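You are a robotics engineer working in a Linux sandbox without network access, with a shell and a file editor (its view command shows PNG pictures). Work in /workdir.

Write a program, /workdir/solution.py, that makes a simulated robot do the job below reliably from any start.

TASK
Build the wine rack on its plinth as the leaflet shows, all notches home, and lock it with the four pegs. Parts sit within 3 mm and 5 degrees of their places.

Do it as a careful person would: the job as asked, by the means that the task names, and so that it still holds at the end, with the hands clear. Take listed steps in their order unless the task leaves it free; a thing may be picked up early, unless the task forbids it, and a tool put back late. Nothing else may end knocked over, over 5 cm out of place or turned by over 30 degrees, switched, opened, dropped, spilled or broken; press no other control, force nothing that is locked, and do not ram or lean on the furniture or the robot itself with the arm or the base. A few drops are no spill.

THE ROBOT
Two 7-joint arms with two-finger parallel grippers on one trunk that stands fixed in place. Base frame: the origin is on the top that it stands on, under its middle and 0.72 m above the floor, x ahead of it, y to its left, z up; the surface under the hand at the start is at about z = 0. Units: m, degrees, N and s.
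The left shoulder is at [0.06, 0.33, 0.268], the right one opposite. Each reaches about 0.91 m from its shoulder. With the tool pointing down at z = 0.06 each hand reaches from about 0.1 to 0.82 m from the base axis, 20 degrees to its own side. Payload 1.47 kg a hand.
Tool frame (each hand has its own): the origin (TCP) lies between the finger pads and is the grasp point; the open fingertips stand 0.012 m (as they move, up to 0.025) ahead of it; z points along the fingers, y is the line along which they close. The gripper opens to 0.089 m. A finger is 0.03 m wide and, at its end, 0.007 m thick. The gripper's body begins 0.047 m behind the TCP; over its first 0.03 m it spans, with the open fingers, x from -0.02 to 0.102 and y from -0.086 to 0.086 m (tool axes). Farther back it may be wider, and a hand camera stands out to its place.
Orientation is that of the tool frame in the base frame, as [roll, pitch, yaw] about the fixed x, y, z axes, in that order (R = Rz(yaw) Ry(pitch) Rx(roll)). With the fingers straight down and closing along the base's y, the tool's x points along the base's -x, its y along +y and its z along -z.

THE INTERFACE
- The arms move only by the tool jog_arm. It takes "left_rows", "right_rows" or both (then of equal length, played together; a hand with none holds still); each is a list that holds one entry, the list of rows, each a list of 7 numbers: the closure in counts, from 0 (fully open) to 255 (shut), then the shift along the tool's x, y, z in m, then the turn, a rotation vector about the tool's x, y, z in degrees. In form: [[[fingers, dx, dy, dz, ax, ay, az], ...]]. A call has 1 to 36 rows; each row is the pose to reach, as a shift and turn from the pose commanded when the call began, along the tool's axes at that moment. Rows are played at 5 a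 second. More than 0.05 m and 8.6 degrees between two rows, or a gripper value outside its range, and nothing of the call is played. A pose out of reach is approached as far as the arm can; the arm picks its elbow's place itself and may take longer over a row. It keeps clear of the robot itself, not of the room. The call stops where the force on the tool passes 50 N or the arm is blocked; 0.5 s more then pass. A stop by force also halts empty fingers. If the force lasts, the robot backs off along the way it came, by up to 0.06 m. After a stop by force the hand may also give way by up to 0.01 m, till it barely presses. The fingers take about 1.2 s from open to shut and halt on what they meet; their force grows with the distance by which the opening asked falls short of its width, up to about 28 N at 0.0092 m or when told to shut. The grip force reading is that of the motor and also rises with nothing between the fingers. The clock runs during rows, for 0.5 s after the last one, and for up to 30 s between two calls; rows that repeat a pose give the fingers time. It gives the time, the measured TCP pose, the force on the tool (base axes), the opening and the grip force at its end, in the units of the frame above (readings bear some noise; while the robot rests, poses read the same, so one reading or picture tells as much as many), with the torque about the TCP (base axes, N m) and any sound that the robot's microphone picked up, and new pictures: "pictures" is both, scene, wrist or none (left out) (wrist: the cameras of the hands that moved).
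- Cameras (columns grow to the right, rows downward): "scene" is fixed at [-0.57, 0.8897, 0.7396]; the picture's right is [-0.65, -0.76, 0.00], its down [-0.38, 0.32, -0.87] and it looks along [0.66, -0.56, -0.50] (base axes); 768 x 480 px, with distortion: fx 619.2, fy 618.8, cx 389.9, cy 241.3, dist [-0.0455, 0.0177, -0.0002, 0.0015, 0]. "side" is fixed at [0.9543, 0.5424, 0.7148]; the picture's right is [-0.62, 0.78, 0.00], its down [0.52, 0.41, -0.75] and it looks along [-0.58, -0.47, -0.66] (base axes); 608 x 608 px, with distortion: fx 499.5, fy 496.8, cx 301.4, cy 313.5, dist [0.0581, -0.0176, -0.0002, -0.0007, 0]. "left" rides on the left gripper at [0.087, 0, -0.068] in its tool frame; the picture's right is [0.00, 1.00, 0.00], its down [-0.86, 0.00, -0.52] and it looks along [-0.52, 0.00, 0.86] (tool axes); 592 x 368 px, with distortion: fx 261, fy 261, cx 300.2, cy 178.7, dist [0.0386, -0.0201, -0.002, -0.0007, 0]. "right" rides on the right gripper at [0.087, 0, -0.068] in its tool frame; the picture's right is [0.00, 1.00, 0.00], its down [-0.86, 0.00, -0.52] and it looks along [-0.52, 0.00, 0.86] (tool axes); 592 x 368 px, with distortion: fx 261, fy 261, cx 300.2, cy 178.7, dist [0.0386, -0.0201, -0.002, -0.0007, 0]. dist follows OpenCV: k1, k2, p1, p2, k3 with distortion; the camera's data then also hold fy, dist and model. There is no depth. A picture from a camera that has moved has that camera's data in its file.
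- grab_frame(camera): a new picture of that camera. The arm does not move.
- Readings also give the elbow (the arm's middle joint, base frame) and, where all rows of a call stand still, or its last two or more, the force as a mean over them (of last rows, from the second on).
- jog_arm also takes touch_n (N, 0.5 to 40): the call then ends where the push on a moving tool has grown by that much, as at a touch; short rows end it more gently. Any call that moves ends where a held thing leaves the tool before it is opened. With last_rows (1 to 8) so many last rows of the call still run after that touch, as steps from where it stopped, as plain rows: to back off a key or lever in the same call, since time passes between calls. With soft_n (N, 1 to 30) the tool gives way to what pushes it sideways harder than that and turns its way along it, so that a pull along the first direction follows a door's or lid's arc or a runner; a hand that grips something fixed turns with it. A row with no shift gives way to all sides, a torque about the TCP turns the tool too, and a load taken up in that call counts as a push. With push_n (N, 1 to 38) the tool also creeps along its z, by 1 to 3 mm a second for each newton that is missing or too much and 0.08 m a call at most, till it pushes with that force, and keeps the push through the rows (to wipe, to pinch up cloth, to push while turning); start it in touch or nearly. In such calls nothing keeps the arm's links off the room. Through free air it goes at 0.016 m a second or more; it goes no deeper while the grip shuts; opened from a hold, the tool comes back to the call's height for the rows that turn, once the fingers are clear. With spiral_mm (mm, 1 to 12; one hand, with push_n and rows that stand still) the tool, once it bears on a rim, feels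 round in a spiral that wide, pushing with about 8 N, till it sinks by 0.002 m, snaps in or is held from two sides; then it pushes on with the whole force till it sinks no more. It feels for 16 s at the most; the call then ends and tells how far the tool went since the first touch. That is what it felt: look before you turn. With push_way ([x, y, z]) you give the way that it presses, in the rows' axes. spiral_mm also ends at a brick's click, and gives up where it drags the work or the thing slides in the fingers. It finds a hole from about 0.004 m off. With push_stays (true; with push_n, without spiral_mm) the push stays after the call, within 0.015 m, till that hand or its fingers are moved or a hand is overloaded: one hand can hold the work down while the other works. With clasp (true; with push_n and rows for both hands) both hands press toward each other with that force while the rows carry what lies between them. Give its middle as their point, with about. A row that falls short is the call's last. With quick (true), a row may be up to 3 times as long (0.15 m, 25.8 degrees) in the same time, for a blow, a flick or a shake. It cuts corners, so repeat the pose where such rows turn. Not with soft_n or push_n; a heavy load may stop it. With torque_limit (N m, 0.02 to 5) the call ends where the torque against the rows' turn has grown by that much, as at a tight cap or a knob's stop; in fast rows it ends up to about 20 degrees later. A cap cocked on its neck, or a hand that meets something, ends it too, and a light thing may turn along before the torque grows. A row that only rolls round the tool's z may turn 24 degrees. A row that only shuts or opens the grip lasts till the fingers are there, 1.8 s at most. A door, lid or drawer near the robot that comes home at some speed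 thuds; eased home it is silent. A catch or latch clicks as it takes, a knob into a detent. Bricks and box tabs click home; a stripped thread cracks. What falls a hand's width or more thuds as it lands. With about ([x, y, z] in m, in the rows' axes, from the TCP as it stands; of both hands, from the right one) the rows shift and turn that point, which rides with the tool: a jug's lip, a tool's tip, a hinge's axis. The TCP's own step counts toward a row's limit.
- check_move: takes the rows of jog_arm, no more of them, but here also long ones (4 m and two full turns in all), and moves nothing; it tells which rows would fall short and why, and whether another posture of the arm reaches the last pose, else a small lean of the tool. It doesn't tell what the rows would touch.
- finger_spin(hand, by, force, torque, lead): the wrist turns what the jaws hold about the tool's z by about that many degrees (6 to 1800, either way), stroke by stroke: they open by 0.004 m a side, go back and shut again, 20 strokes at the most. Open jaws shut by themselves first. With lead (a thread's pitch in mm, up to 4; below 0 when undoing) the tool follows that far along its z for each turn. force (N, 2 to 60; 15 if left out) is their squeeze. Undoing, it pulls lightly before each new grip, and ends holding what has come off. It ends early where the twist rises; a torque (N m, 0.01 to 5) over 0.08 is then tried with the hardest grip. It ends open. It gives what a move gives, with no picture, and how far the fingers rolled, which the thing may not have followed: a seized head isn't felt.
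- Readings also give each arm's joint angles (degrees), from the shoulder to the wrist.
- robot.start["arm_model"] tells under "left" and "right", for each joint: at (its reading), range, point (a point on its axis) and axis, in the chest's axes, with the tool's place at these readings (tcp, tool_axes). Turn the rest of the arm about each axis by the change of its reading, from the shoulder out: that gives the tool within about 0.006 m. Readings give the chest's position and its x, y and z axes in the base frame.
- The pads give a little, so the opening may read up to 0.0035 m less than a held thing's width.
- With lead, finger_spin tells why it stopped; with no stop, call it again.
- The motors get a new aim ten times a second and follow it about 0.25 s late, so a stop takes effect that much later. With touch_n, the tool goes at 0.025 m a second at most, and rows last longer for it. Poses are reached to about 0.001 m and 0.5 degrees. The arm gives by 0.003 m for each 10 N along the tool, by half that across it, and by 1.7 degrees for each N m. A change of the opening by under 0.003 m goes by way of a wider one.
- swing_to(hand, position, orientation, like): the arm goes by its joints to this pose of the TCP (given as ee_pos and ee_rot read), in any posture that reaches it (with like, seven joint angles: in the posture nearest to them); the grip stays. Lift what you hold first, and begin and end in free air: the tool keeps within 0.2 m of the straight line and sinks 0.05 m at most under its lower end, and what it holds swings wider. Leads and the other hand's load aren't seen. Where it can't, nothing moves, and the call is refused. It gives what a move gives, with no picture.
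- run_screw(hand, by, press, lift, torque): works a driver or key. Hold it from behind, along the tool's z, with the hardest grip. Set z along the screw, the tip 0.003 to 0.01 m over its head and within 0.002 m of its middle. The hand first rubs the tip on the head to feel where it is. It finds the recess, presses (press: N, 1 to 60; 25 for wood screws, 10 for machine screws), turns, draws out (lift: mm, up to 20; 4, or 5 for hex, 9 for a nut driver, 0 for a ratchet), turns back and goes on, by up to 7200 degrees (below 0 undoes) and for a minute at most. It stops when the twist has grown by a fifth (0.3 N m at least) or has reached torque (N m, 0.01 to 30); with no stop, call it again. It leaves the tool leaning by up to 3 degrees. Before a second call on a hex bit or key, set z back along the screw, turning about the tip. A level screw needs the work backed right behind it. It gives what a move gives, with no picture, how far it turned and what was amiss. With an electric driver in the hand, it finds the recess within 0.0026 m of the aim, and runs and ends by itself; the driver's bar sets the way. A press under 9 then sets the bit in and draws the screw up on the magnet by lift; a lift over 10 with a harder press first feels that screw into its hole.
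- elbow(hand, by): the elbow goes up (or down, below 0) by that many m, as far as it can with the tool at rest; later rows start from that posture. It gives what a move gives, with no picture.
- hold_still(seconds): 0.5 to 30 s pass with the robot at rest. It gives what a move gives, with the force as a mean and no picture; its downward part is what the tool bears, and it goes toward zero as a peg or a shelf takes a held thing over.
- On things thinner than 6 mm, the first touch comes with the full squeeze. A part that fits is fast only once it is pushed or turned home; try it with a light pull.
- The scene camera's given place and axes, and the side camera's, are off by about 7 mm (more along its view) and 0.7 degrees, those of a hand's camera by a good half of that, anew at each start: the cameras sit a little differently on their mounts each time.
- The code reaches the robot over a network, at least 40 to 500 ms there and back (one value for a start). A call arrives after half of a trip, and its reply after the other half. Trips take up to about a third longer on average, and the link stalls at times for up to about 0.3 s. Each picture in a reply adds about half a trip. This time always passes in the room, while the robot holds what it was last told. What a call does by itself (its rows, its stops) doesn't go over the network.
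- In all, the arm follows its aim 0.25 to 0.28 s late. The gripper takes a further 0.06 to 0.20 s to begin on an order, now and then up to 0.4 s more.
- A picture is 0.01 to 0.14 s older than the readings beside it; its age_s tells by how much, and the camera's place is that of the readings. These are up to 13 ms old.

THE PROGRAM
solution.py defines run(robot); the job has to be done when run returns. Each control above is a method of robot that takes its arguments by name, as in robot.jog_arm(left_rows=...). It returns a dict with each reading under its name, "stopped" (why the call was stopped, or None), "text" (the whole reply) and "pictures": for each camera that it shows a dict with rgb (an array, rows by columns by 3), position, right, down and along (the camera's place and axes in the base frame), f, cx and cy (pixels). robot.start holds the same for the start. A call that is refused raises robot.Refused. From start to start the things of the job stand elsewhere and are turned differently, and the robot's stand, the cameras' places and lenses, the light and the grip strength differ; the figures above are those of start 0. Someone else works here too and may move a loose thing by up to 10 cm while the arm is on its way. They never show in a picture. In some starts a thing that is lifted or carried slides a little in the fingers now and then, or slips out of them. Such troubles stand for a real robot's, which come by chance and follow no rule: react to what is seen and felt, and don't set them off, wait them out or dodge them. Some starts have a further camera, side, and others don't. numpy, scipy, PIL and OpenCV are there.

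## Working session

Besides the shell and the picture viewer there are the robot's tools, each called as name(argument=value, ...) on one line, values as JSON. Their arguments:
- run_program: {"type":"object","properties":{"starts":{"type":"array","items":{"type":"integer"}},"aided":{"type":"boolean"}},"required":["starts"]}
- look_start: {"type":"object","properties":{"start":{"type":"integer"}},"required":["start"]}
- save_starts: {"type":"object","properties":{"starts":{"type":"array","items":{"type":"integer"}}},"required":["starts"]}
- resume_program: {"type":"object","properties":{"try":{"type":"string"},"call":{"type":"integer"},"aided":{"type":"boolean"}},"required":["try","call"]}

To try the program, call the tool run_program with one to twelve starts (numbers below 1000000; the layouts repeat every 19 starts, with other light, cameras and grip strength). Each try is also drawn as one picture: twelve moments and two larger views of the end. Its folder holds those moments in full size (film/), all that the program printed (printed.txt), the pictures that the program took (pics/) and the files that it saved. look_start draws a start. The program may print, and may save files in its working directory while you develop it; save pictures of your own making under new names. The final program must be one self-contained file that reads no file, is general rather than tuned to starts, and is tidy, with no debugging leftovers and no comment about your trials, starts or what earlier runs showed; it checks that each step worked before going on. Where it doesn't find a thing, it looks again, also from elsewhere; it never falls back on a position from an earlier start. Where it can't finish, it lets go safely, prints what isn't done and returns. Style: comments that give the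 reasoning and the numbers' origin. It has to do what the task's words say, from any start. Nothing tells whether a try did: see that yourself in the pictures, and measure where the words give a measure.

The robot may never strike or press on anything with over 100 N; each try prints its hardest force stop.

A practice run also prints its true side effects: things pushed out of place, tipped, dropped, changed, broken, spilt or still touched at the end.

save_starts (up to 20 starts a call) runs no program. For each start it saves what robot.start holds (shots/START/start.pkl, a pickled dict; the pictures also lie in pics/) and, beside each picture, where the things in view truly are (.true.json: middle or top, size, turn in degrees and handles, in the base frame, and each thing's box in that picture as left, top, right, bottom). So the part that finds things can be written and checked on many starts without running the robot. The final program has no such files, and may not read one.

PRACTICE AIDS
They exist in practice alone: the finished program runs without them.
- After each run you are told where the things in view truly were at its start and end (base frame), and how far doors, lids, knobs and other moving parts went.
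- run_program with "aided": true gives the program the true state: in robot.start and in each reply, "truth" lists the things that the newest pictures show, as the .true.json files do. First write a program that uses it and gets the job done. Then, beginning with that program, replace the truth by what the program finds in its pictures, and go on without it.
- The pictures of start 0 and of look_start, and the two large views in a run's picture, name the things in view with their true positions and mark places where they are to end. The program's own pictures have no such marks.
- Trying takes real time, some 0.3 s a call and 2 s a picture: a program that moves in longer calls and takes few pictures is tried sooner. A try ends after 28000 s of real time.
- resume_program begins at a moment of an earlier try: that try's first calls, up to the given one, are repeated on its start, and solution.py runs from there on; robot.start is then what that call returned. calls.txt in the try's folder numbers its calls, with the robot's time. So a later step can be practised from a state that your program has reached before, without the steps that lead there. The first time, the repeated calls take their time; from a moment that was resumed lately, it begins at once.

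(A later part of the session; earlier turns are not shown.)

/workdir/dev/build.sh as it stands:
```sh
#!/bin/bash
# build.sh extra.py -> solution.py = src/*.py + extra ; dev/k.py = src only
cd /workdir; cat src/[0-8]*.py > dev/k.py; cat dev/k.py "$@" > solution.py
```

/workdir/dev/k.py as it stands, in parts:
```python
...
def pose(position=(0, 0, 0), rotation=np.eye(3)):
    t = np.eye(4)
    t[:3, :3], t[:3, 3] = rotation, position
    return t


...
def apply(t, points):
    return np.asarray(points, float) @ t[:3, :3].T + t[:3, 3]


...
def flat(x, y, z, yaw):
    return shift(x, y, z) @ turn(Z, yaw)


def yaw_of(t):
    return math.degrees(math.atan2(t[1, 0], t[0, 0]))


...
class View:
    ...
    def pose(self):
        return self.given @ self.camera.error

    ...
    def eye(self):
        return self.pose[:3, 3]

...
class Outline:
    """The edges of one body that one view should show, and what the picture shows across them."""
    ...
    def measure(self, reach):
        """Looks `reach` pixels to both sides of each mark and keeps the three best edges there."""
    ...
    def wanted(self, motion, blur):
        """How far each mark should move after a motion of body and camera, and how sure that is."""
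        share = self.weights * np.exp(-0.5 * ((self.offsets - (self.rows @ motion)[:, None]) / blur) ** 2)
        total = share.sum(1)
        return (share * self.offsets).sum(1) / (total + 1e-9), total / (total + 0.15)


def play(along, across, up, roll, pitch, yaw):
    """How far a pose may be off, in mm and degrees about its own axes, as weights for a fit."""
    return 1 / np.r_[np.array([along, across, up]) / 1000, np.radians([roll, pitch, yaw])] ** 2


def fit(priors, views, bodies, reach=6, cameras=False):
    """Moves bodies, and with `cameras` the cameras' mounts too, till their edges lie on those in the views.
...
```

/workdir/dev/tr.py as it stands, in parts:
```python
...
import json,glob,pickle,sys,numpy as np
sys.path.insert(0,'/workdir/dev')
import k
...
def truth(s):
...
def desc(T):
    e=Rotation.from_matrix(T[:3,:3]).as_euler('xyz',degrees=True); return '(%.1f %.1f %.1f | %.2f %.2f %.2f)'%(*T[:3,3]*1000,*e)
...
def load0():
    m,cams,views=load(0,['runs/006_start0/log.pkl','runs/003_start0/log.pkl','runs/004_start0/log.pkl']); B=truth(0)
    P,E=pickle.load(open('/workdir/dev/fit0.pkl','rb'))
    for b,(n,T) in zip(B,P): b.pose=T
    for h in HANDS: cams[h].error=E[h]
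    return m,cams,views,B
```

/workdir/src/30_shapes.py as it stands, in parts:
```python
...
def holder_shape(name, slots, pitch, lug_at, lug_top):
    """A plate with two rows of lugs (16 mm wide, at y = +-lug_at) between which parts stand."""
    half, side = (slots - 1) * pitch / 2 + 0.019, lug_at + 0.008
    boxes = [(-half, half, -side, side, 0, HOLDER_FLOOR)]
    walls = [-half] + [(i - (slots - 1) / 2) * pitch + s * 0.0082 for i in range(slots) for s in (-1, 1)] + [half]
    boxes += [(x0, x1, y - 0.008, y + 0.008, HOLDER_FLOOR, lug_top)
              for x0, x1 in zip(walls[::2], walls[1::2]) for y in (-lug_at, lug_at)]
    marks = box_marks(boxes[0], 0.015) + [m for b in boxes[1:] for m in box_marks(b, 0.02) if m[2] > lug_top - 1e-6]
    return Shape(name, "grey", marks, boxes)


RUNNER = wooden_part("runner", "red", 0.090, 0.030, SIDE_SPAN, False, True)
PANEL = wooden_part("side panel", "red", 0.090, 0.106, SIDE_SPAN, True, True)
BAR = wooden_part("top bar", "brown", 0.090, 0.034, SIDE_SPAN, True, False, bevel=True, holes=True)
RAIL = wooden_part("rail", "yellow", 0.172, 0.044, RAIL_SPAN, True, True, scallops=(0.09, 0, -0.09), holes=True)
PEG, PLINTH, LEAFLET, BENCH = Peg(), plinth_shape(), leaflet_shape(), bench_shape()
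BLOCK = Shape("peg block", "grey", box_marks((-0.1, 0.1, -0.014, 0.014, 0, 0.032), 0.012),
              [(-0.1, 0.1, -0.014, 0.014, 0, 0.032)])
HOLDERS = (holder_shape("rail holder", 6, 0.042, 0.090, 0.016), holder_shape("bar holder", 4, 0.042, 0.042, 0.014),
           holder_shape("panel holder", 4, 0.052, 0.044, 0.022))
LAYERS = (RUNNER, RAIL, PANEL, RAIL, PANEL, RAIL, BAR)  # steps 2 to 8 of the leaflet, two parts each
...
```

View /workdir/v/a.png

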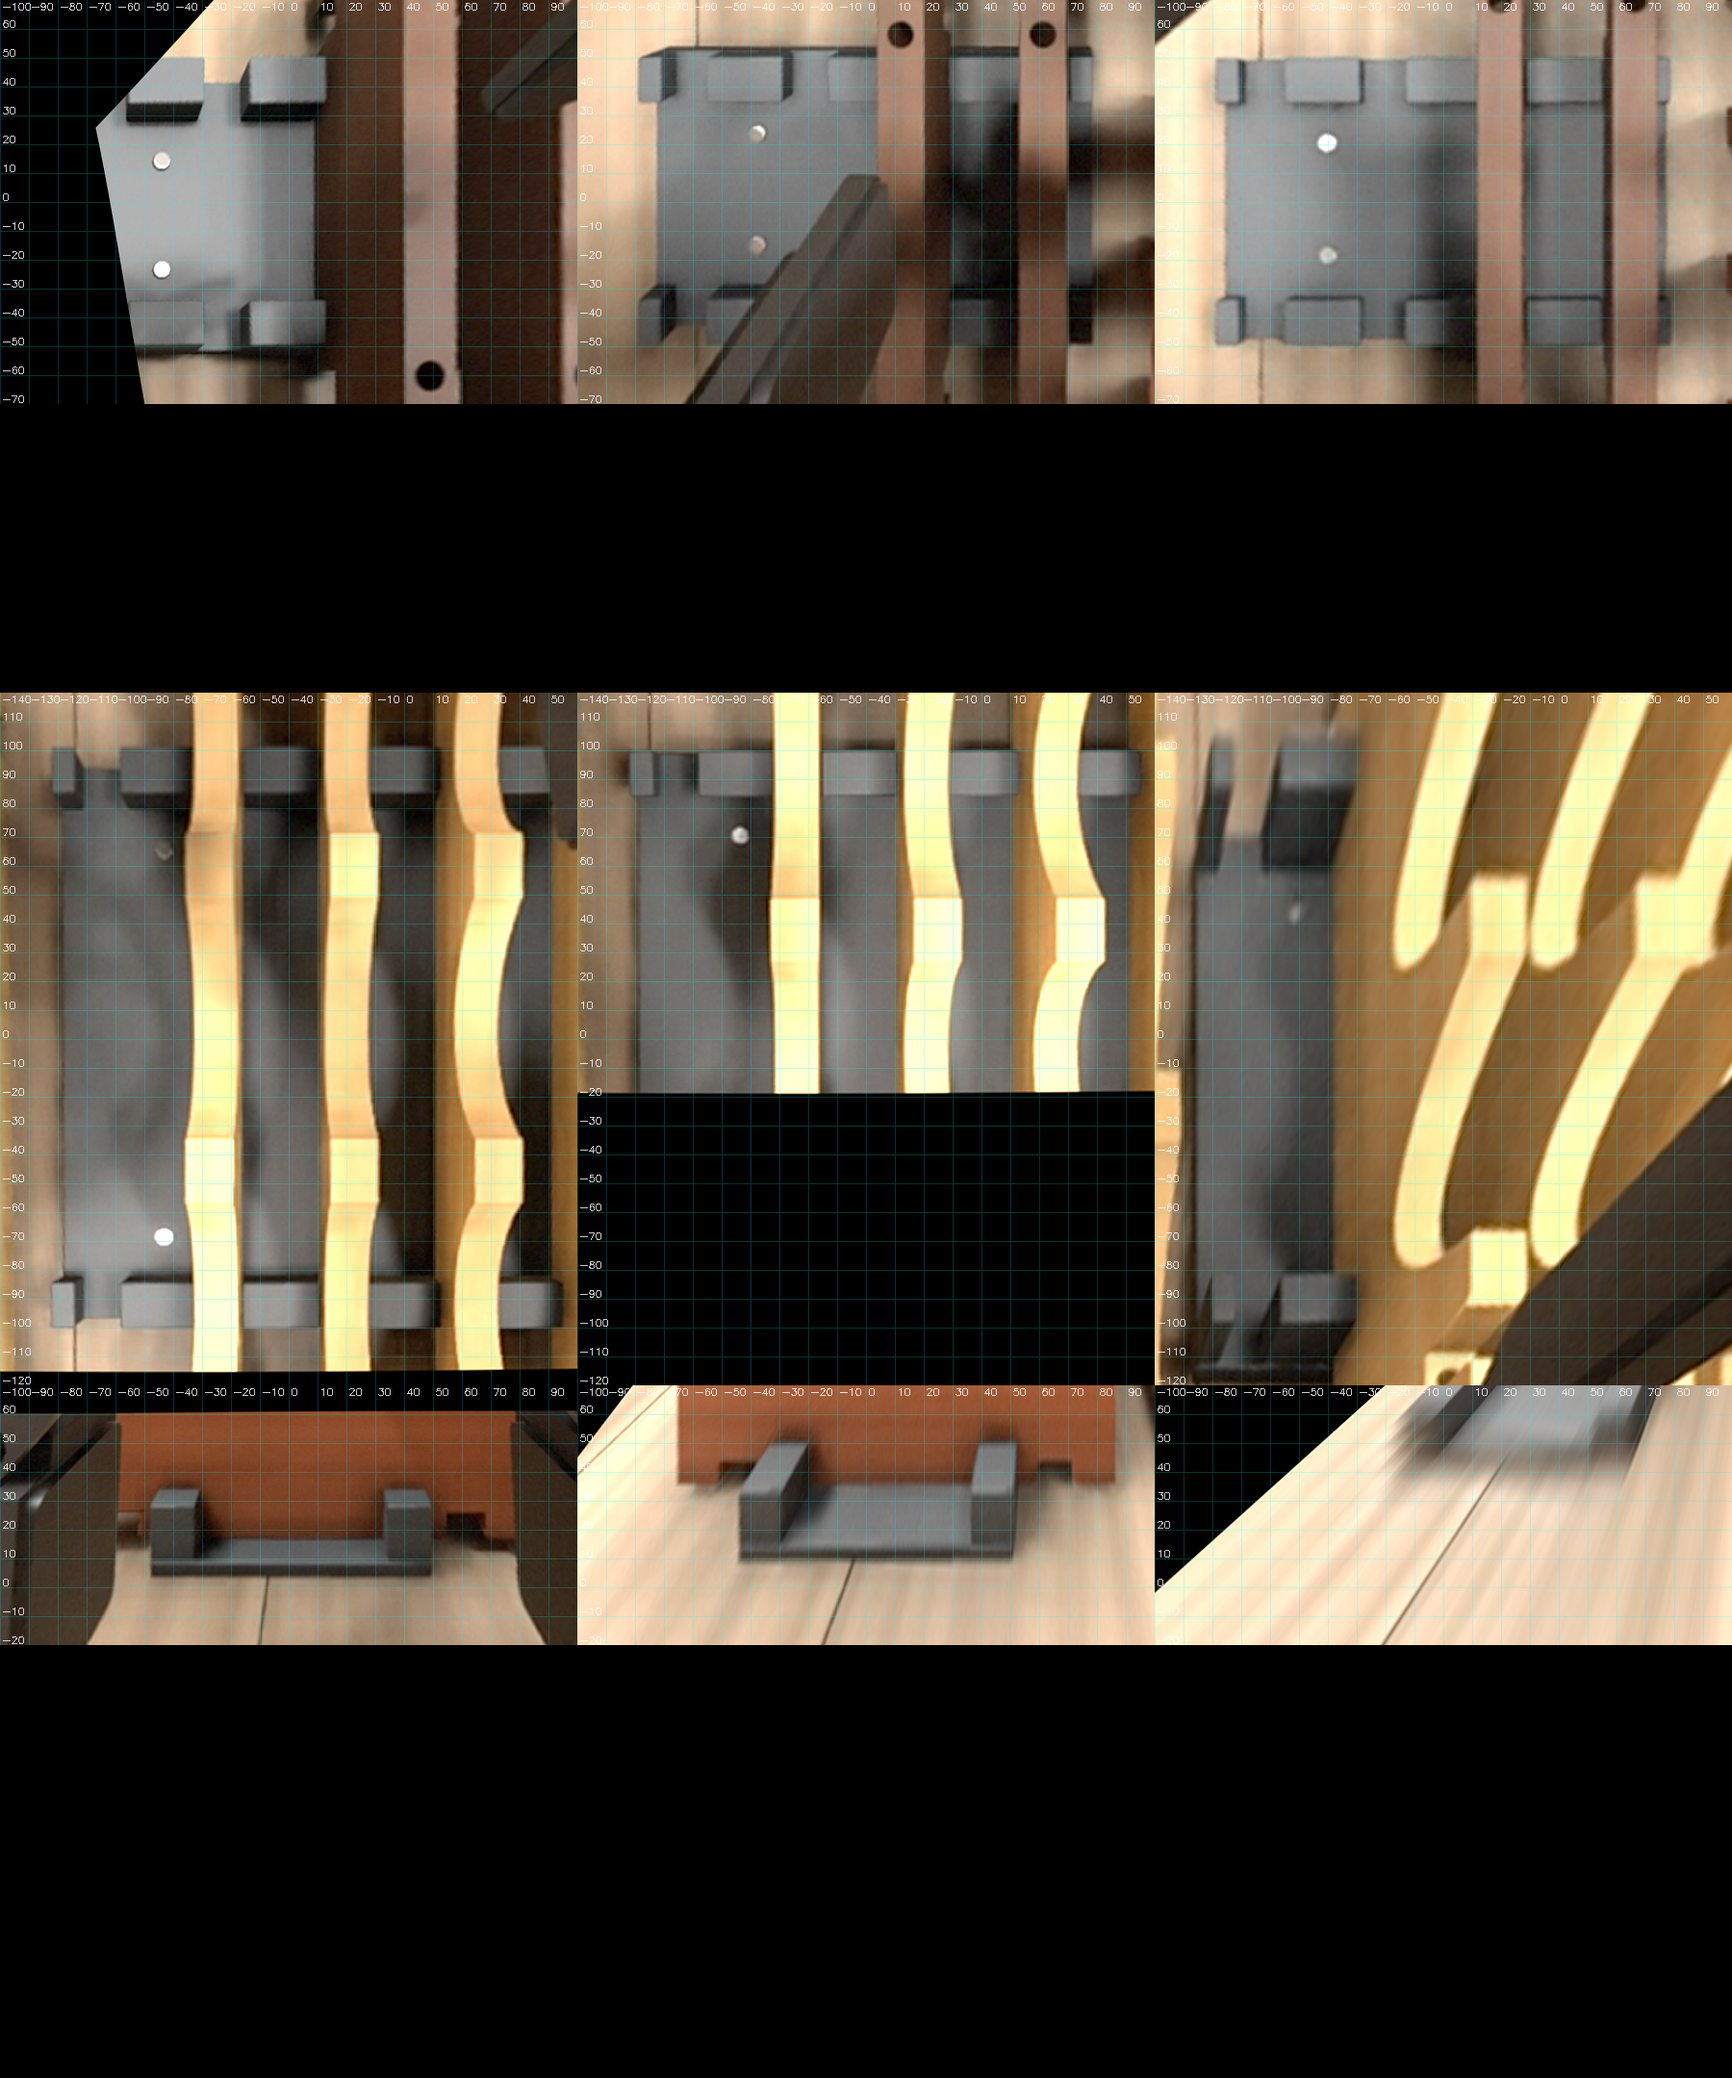

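```bash
cd /workdir && sed -i 's/pitch \/ 2 + 0.019, lug_at/pitch \/ 2 + 0.016, lug_at/; s/"rail holder", 6, 0.042, 0.090, 0.016/"rail holder", 6, 0.042, 0.092, 0.017/; s/"panel holder", 4, 0.052, 0.044, 0.022/"panel holder", 4, 0.052, 0.042, 0.028/' src/30_shapes.py && dev/build.sh /dev/null && cat >> dev/tr.py <<'E'
def edge_errors(pairs,shapes,far=0.3):
    # pairs: (view, bodies)
    acc={}
    for v,B in pairs:
        for b in B:
            if b.shape not in shapes: continue
            o=Outline(v,b,B)
            if len(o.marks)<4: continue
            o.measure(3); w,sure=o.wanted(np.zeros(12),1.5)
            for mk,r,wi,si in zip(o.marks,o.rows,w,sure):
                if np.linalg.norm(apply(b.pose,mk[:3])-v.eye)>far or si<0.4: continue
                p=mk[:3].copy(); d=mk[3:6]; sg=np.where(p<0,-1,1); sg[2]=1
                p=p*sg; d=d*sg; ax=np.argmax(abs(d))
                key=(b.shape.name,'xyz'[ax] if abs(d[ax])>0.999 else 'o',*[(int(round(p[i]*1e3)) if i!=ax else -1) if abs(d[ax])>0.999 else int(round(p[i]*100))*10 for i in range(3)])
                acc.setdefault(key,[]).append(np.r_[r[:3]*sg/1000,wi])
    for key in sorted(acc):
        A=np.array(acc[key])
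        if len(A)<12: continue
        N=A[:,:3].T@A[:,:3]+np.eye(3)*0.02*len(A); x=np.linalg.solve(N,A[:,:3].T@A[:,3])
        print(key,len(A),x.round(2),'rms %.2f'%np.std(A[:,3]-A[:,:3]@x))
E
cat > /tmp/a.py <<'E'
import sys,time,copy; sys.path.insert(0,'/workdir/dev')
from tr import *
m,cams,views,B=load0(); views=[v for v in views if 'grip' not in v.tag]
for b,t in zip(B[-3:],truth(0)[-3:]): b.pose=t.pose
G=[b for b in B if b.shape not in (LEAFLET,BENCH)]; t=time.time()
r=fit({b:(flat(*b.pose[:2,3],round(b.pose[2,3]/0.006)*0.006,yaw_of(b.pose)),play(20,20,0.05,0.02,0.02,5)) for b in G},views,B,4,True)
print([desc(c.error) for c in cams.values()],time.time()-t)
for b in G[-4:]+G[:1]: print('  ',b.shape.name,desc(b.pose),'%.2f %d'%r[b])
edge_errors([(v,B) for v in views],(RAIL,PANEL,BAR,RUNNER,PLINTH,BLOCK))
E
python /tmp/a.py
```

```text
['(-1.9 1.4 4.5 | 0.32 -0.23 -0.18)', '(0.1 2.6 -1.2 | -0.28 -0.11 -0.17)'] 7.286920785903931
   peg block (213.4 -49.9 0.1 | 0.00 -0.00 90.01) 0.79 1197
   rail holder (328.4 340.3 0.1 | -0.02 0.01 0.02) 0.55 2346
   bar holder (278.7 -364.7 -0.0 | 0.00 -0.01 -0.01) 0.66 1920
   panel holder (468.1 -364.4 -0.0 | -0.00 0.01 89.95) 0.53 993
   plinth (379.4 -29.7 -0.1 | -0.02 0.02 -89.80) 0.68 2616
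('peg block', 'x', -1, 14, 0) 62 [0.01 0.02 0.52] rms 0.21
('peg block', 'x', -1, 14, 32) 197 [-0.01  0.04 -0.09] rms 0.25
('peg block', 'y', 100, -1, 32) 34 [0.08 0.01 0.13] rms 0.19
('peg block', 'z', 100, 14, -1) 22 [-0.11  0.1   0.01] rms 0.28
('plinth', 'x', -1, 91, 21) 45 [-0.03 -0.07 -0.1 ] rms 0.18
('plinth', 'x', -1, 104, 0) 51 [-0.09 -1.    0.06] rms 0.52
('plinth', 'x', -1, 104, 21) 209 [-0.   -0.03  0.28] rms 0.24
('plinth', 'y', 178, -1, 0) 19 [-0.81  0.03 -0.38] rms 0.43
('plinth', 'y', 178, -1, 21) 134 [-0.51 -0.01 -0.76] rms 0.52
('rail', 'o', 0, 10, 20) 66 [ 0.06 -0.02 -0.4 ] rms 0.27
('rail', 'o', 10, 10, 30) 68 [ 0.05 -0.02 -0.34] rms 0.33
('rail', 'o', 20, 10, 30) 117 [ 0.15 -0.03 -0.27] rms 0.38
('rail', 'o', 30, 10, 40) 113 [ 0.28 -0.02 -0.24] rms 0.35
('rail', 'o', 60, 10, 40) 121 [-0.7   0.01 -0.68] rms 0.38
('rail', 'o', 70, 10, 30) 115 [-0.33 -0.05 -0.73] rms 0.32
('rail', 'o', 80, 10, 30) 59 [-0.08 -0.06 -0.52] rms 0.32
('rail', 'o', 90, 10, 20) 126 [-0.27 -0.06 -0.18] rms 0.36
('rail', 'o', 100, 10, 30) 60 [-0.03 -0.06  0.11] rms 0.36
('rail', 'o', 110, 10, 30) 109 [-0.23 -0.03  0.41] rms 0.43
('rail', 'o', 120, 10, 40) 102 [-0.44 -0.07  0.38] rms 0.46
('rail', 'o', 150, 0, 30) 90 [-0.1  -0.14 -0.49] rms 0.37
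('rail', 'x', -1, 4, 34) 46 [-0.03 -0.08 -0.5 ] rms 0.31
('rail', 'x', -1, 7, 0) 376 [ 0.01 -0.13  0.48] rms 0.43
('rail', 'x', -1, 7, 10) 44 [0.04 0.08 1.59] rms 0.44
('rail', 'x', -1, 7, 34) 101 [-0.03 -0.04 -0.66] rms 0.33
('rail', 'x', -1, 7, 44) 349 [-0.01 -0.08  0.27] rms 0.39
('rail', 'y', 36, -1, 44) 98 [-0.79 -0.01  0.37] rms 0.37
('rail', 'y', 54, -1, 44) 98 [-0.21 -0.03  0.32] rms 0.46
('rail', 'y', 126, -1, 44) 44 [-1.57 -0.01  0.28] rms 0.29
('rail', 'y', 141, -1, 34) 33 [-0.33  0.01 -0.44] rms 0.38
('rail', 'y', 141, -1, 44) 70 [-0.12 -0.   -0.71] rms 0.57
('rail', 'y', 144, -1, 34) 16 [-0.1   0.03 -0.73] rms 0.42
('rail', 'y', 152, -1, 34) 21 [-0.27  0.04 -0.48] rms 0.35
('rail', 'y', 155, -1, 34) 40 [ 0.17 -0.01 -0.1 ] rms 0.54
('rail', 'y', 155, -1, 44) 79 [ 0.11  0.   -0.55] rms 0.62
('rail', 'y', 172, -1, 0) 25 [-0.12 -0.01  0.43] rms 0.27
('rail', 'y', 172, -1, 44) 70 [0.01 0.   0.07] rms 0.30
('rail', 'z', 141, 7, -1) 91 [-0.13 -0.28  0.01] rms 0.61
('rail', 'z', 155, 7, -1) 104 [-0.04 -0.29 -0.01] rms 0.60
('rail', 'z', 172, 7, -1) 161 [-0.01 -0.24 -0.01] rms 0.40
('runner', 'x', -1, 7, 0) 80 [ 0.01 -0.14  0.23] rms 0.20
('runner', 'x', -1, 7, 20) 32 [-0.02 -0.09 -0.16] rms 0.37
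('runner', 'x', -1, 7, 30) 152 [-0.01 -0.16 -0.03] rms 0.34
('runner', 'y', 58, -1, 30) 22 [-0.42 -0.07 -0.66] rms 0.83
('runner', 'y', 72, -1, 20) 13 [-0.1  -0.02  0.44] rms 0.57
('runner', 'y', 72, -1, 30) 21 [ 0.33 -0.13 -0.49] rms 0.81
('runner', 'y', 90, -1, 30) 20 [-0.19  0.01  0.17] rms 0.17
('runner', 'z', 58, 7, -1) 18 [-0.09 -0.18 -0.12] rms 0.80
('runner', 'z', 72, 7, -1) 26 [ 0.05 -0.34  0.01] rms 0.42
('runner', 'z', 90, 7, -1) 31 [-0.32 -0.04 -0.  ] rms 0.21
('side panel', 'x', -1, 7, 0) 75 [0.03 0.17 1.02] rms 0.59
('side panel', 'x', -1, 7, 10) 32 [0.05 0.04 0.87] rms 0.45
('side panel', 'x', -1, 7, 96) 107 [ 0.01  0.04 -0.17] rms 0.37
('side panel', 'x', -1, 7, 106) 520 [ 0.01 -0.04 -0.06] rms 0.30
('side panel', 'y', 58, -1, 96) 29 [0.15 0.02 0.76] rms 0.27
('side panel', 'y', 58, -1, 106) 81 [-0.21 -0.01 -0.6 ] rms 0.51
('side panel', 'y', 72, -1, 96) 32 [ 0.27  0.09 -0.18] rms 0.71
('side panel', 'y', 72, -1, 106) 62 [ 0.51 -0.03 -0.75] rms 0.70
('side panel', 'y', 90, -1, 0) 24 [-0.53 -0.02 -0.51] rms 0.72
('side panel', 'y', 90, -1, 106) 65 [-0.03  0.01  0.36] rms 0.30
('side panel', 'z', 58, 7, -1) 92 [-0.03 -0.29  0.01] rms 0.52
('side panel', 'z', 72, 7, -1) 87 [ 0.15 -0.36 -0.02] rms 0.72
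('side panel', 'z', 90, 7, -1) 423 [-0.14 -0.12 -0.  ] rms 0.45
('top bar', 'o', 60, 0, 30) 50 [ 0.13 -0.11  0.2 ] rms 0.28
('top bar', 'o', 70, 0, 30) 46 [-0.1  -0.1   0.08] rms 0.28
('top bar', 'o', 80, 10, 30) 41 [-0.25 -0.09 -0.3 ] rms 0.28
('top bar', 'o', 90, 10, 30) 31 [-0.06 -0.05 -0.08] rms 0.26
('top bar', 'x', -1, 4, 34) 43 [ 0.03 -0.09  0.02] rms 0.27
('top bar', 'x', -1, 7, 0) 72 [ 0.01 -0.29  0.16] rms 0.52
('top bar', 'x', -1, 7, 10) 36 [0.01 0.03 0.5 ] rms 0.54
('top bar', 'x', -1, 7, 34) 384 [ 0.02 -0.11  0.12] rms 0.31
('top bar', 'y', 61, -1, 34) 21 [0.19 0.03 0.27] rms 0.34
('top bar', 'y', 69, -1, 34) 22 [-0.12  0.02  0.13] rms 0.32
('top bar', 'y', 79, -1, 34) 72 [-0.83  0.01  0.1 ] rms 0.50
('top bar', 'y', 90, -1, 0) 22 [0.31 0.06 0.83] rms 0.57
('top bar', 'y', 90, -1, 24) 32 [-0.22 -0.05  0.16] rms 0.33
('top bar', 'z', 58, 7, -1) 16 [ 0.11 -0.19 -0.05] rms 0.60
('top bar', 'z', 72, 7, -1) 21 [ 0.35 -0.1  -0.02] rms 0.52
('top bar', 'z', 90, 7, -1) 71 [-0.27 -0.15 -0.01] rms 0.34
```

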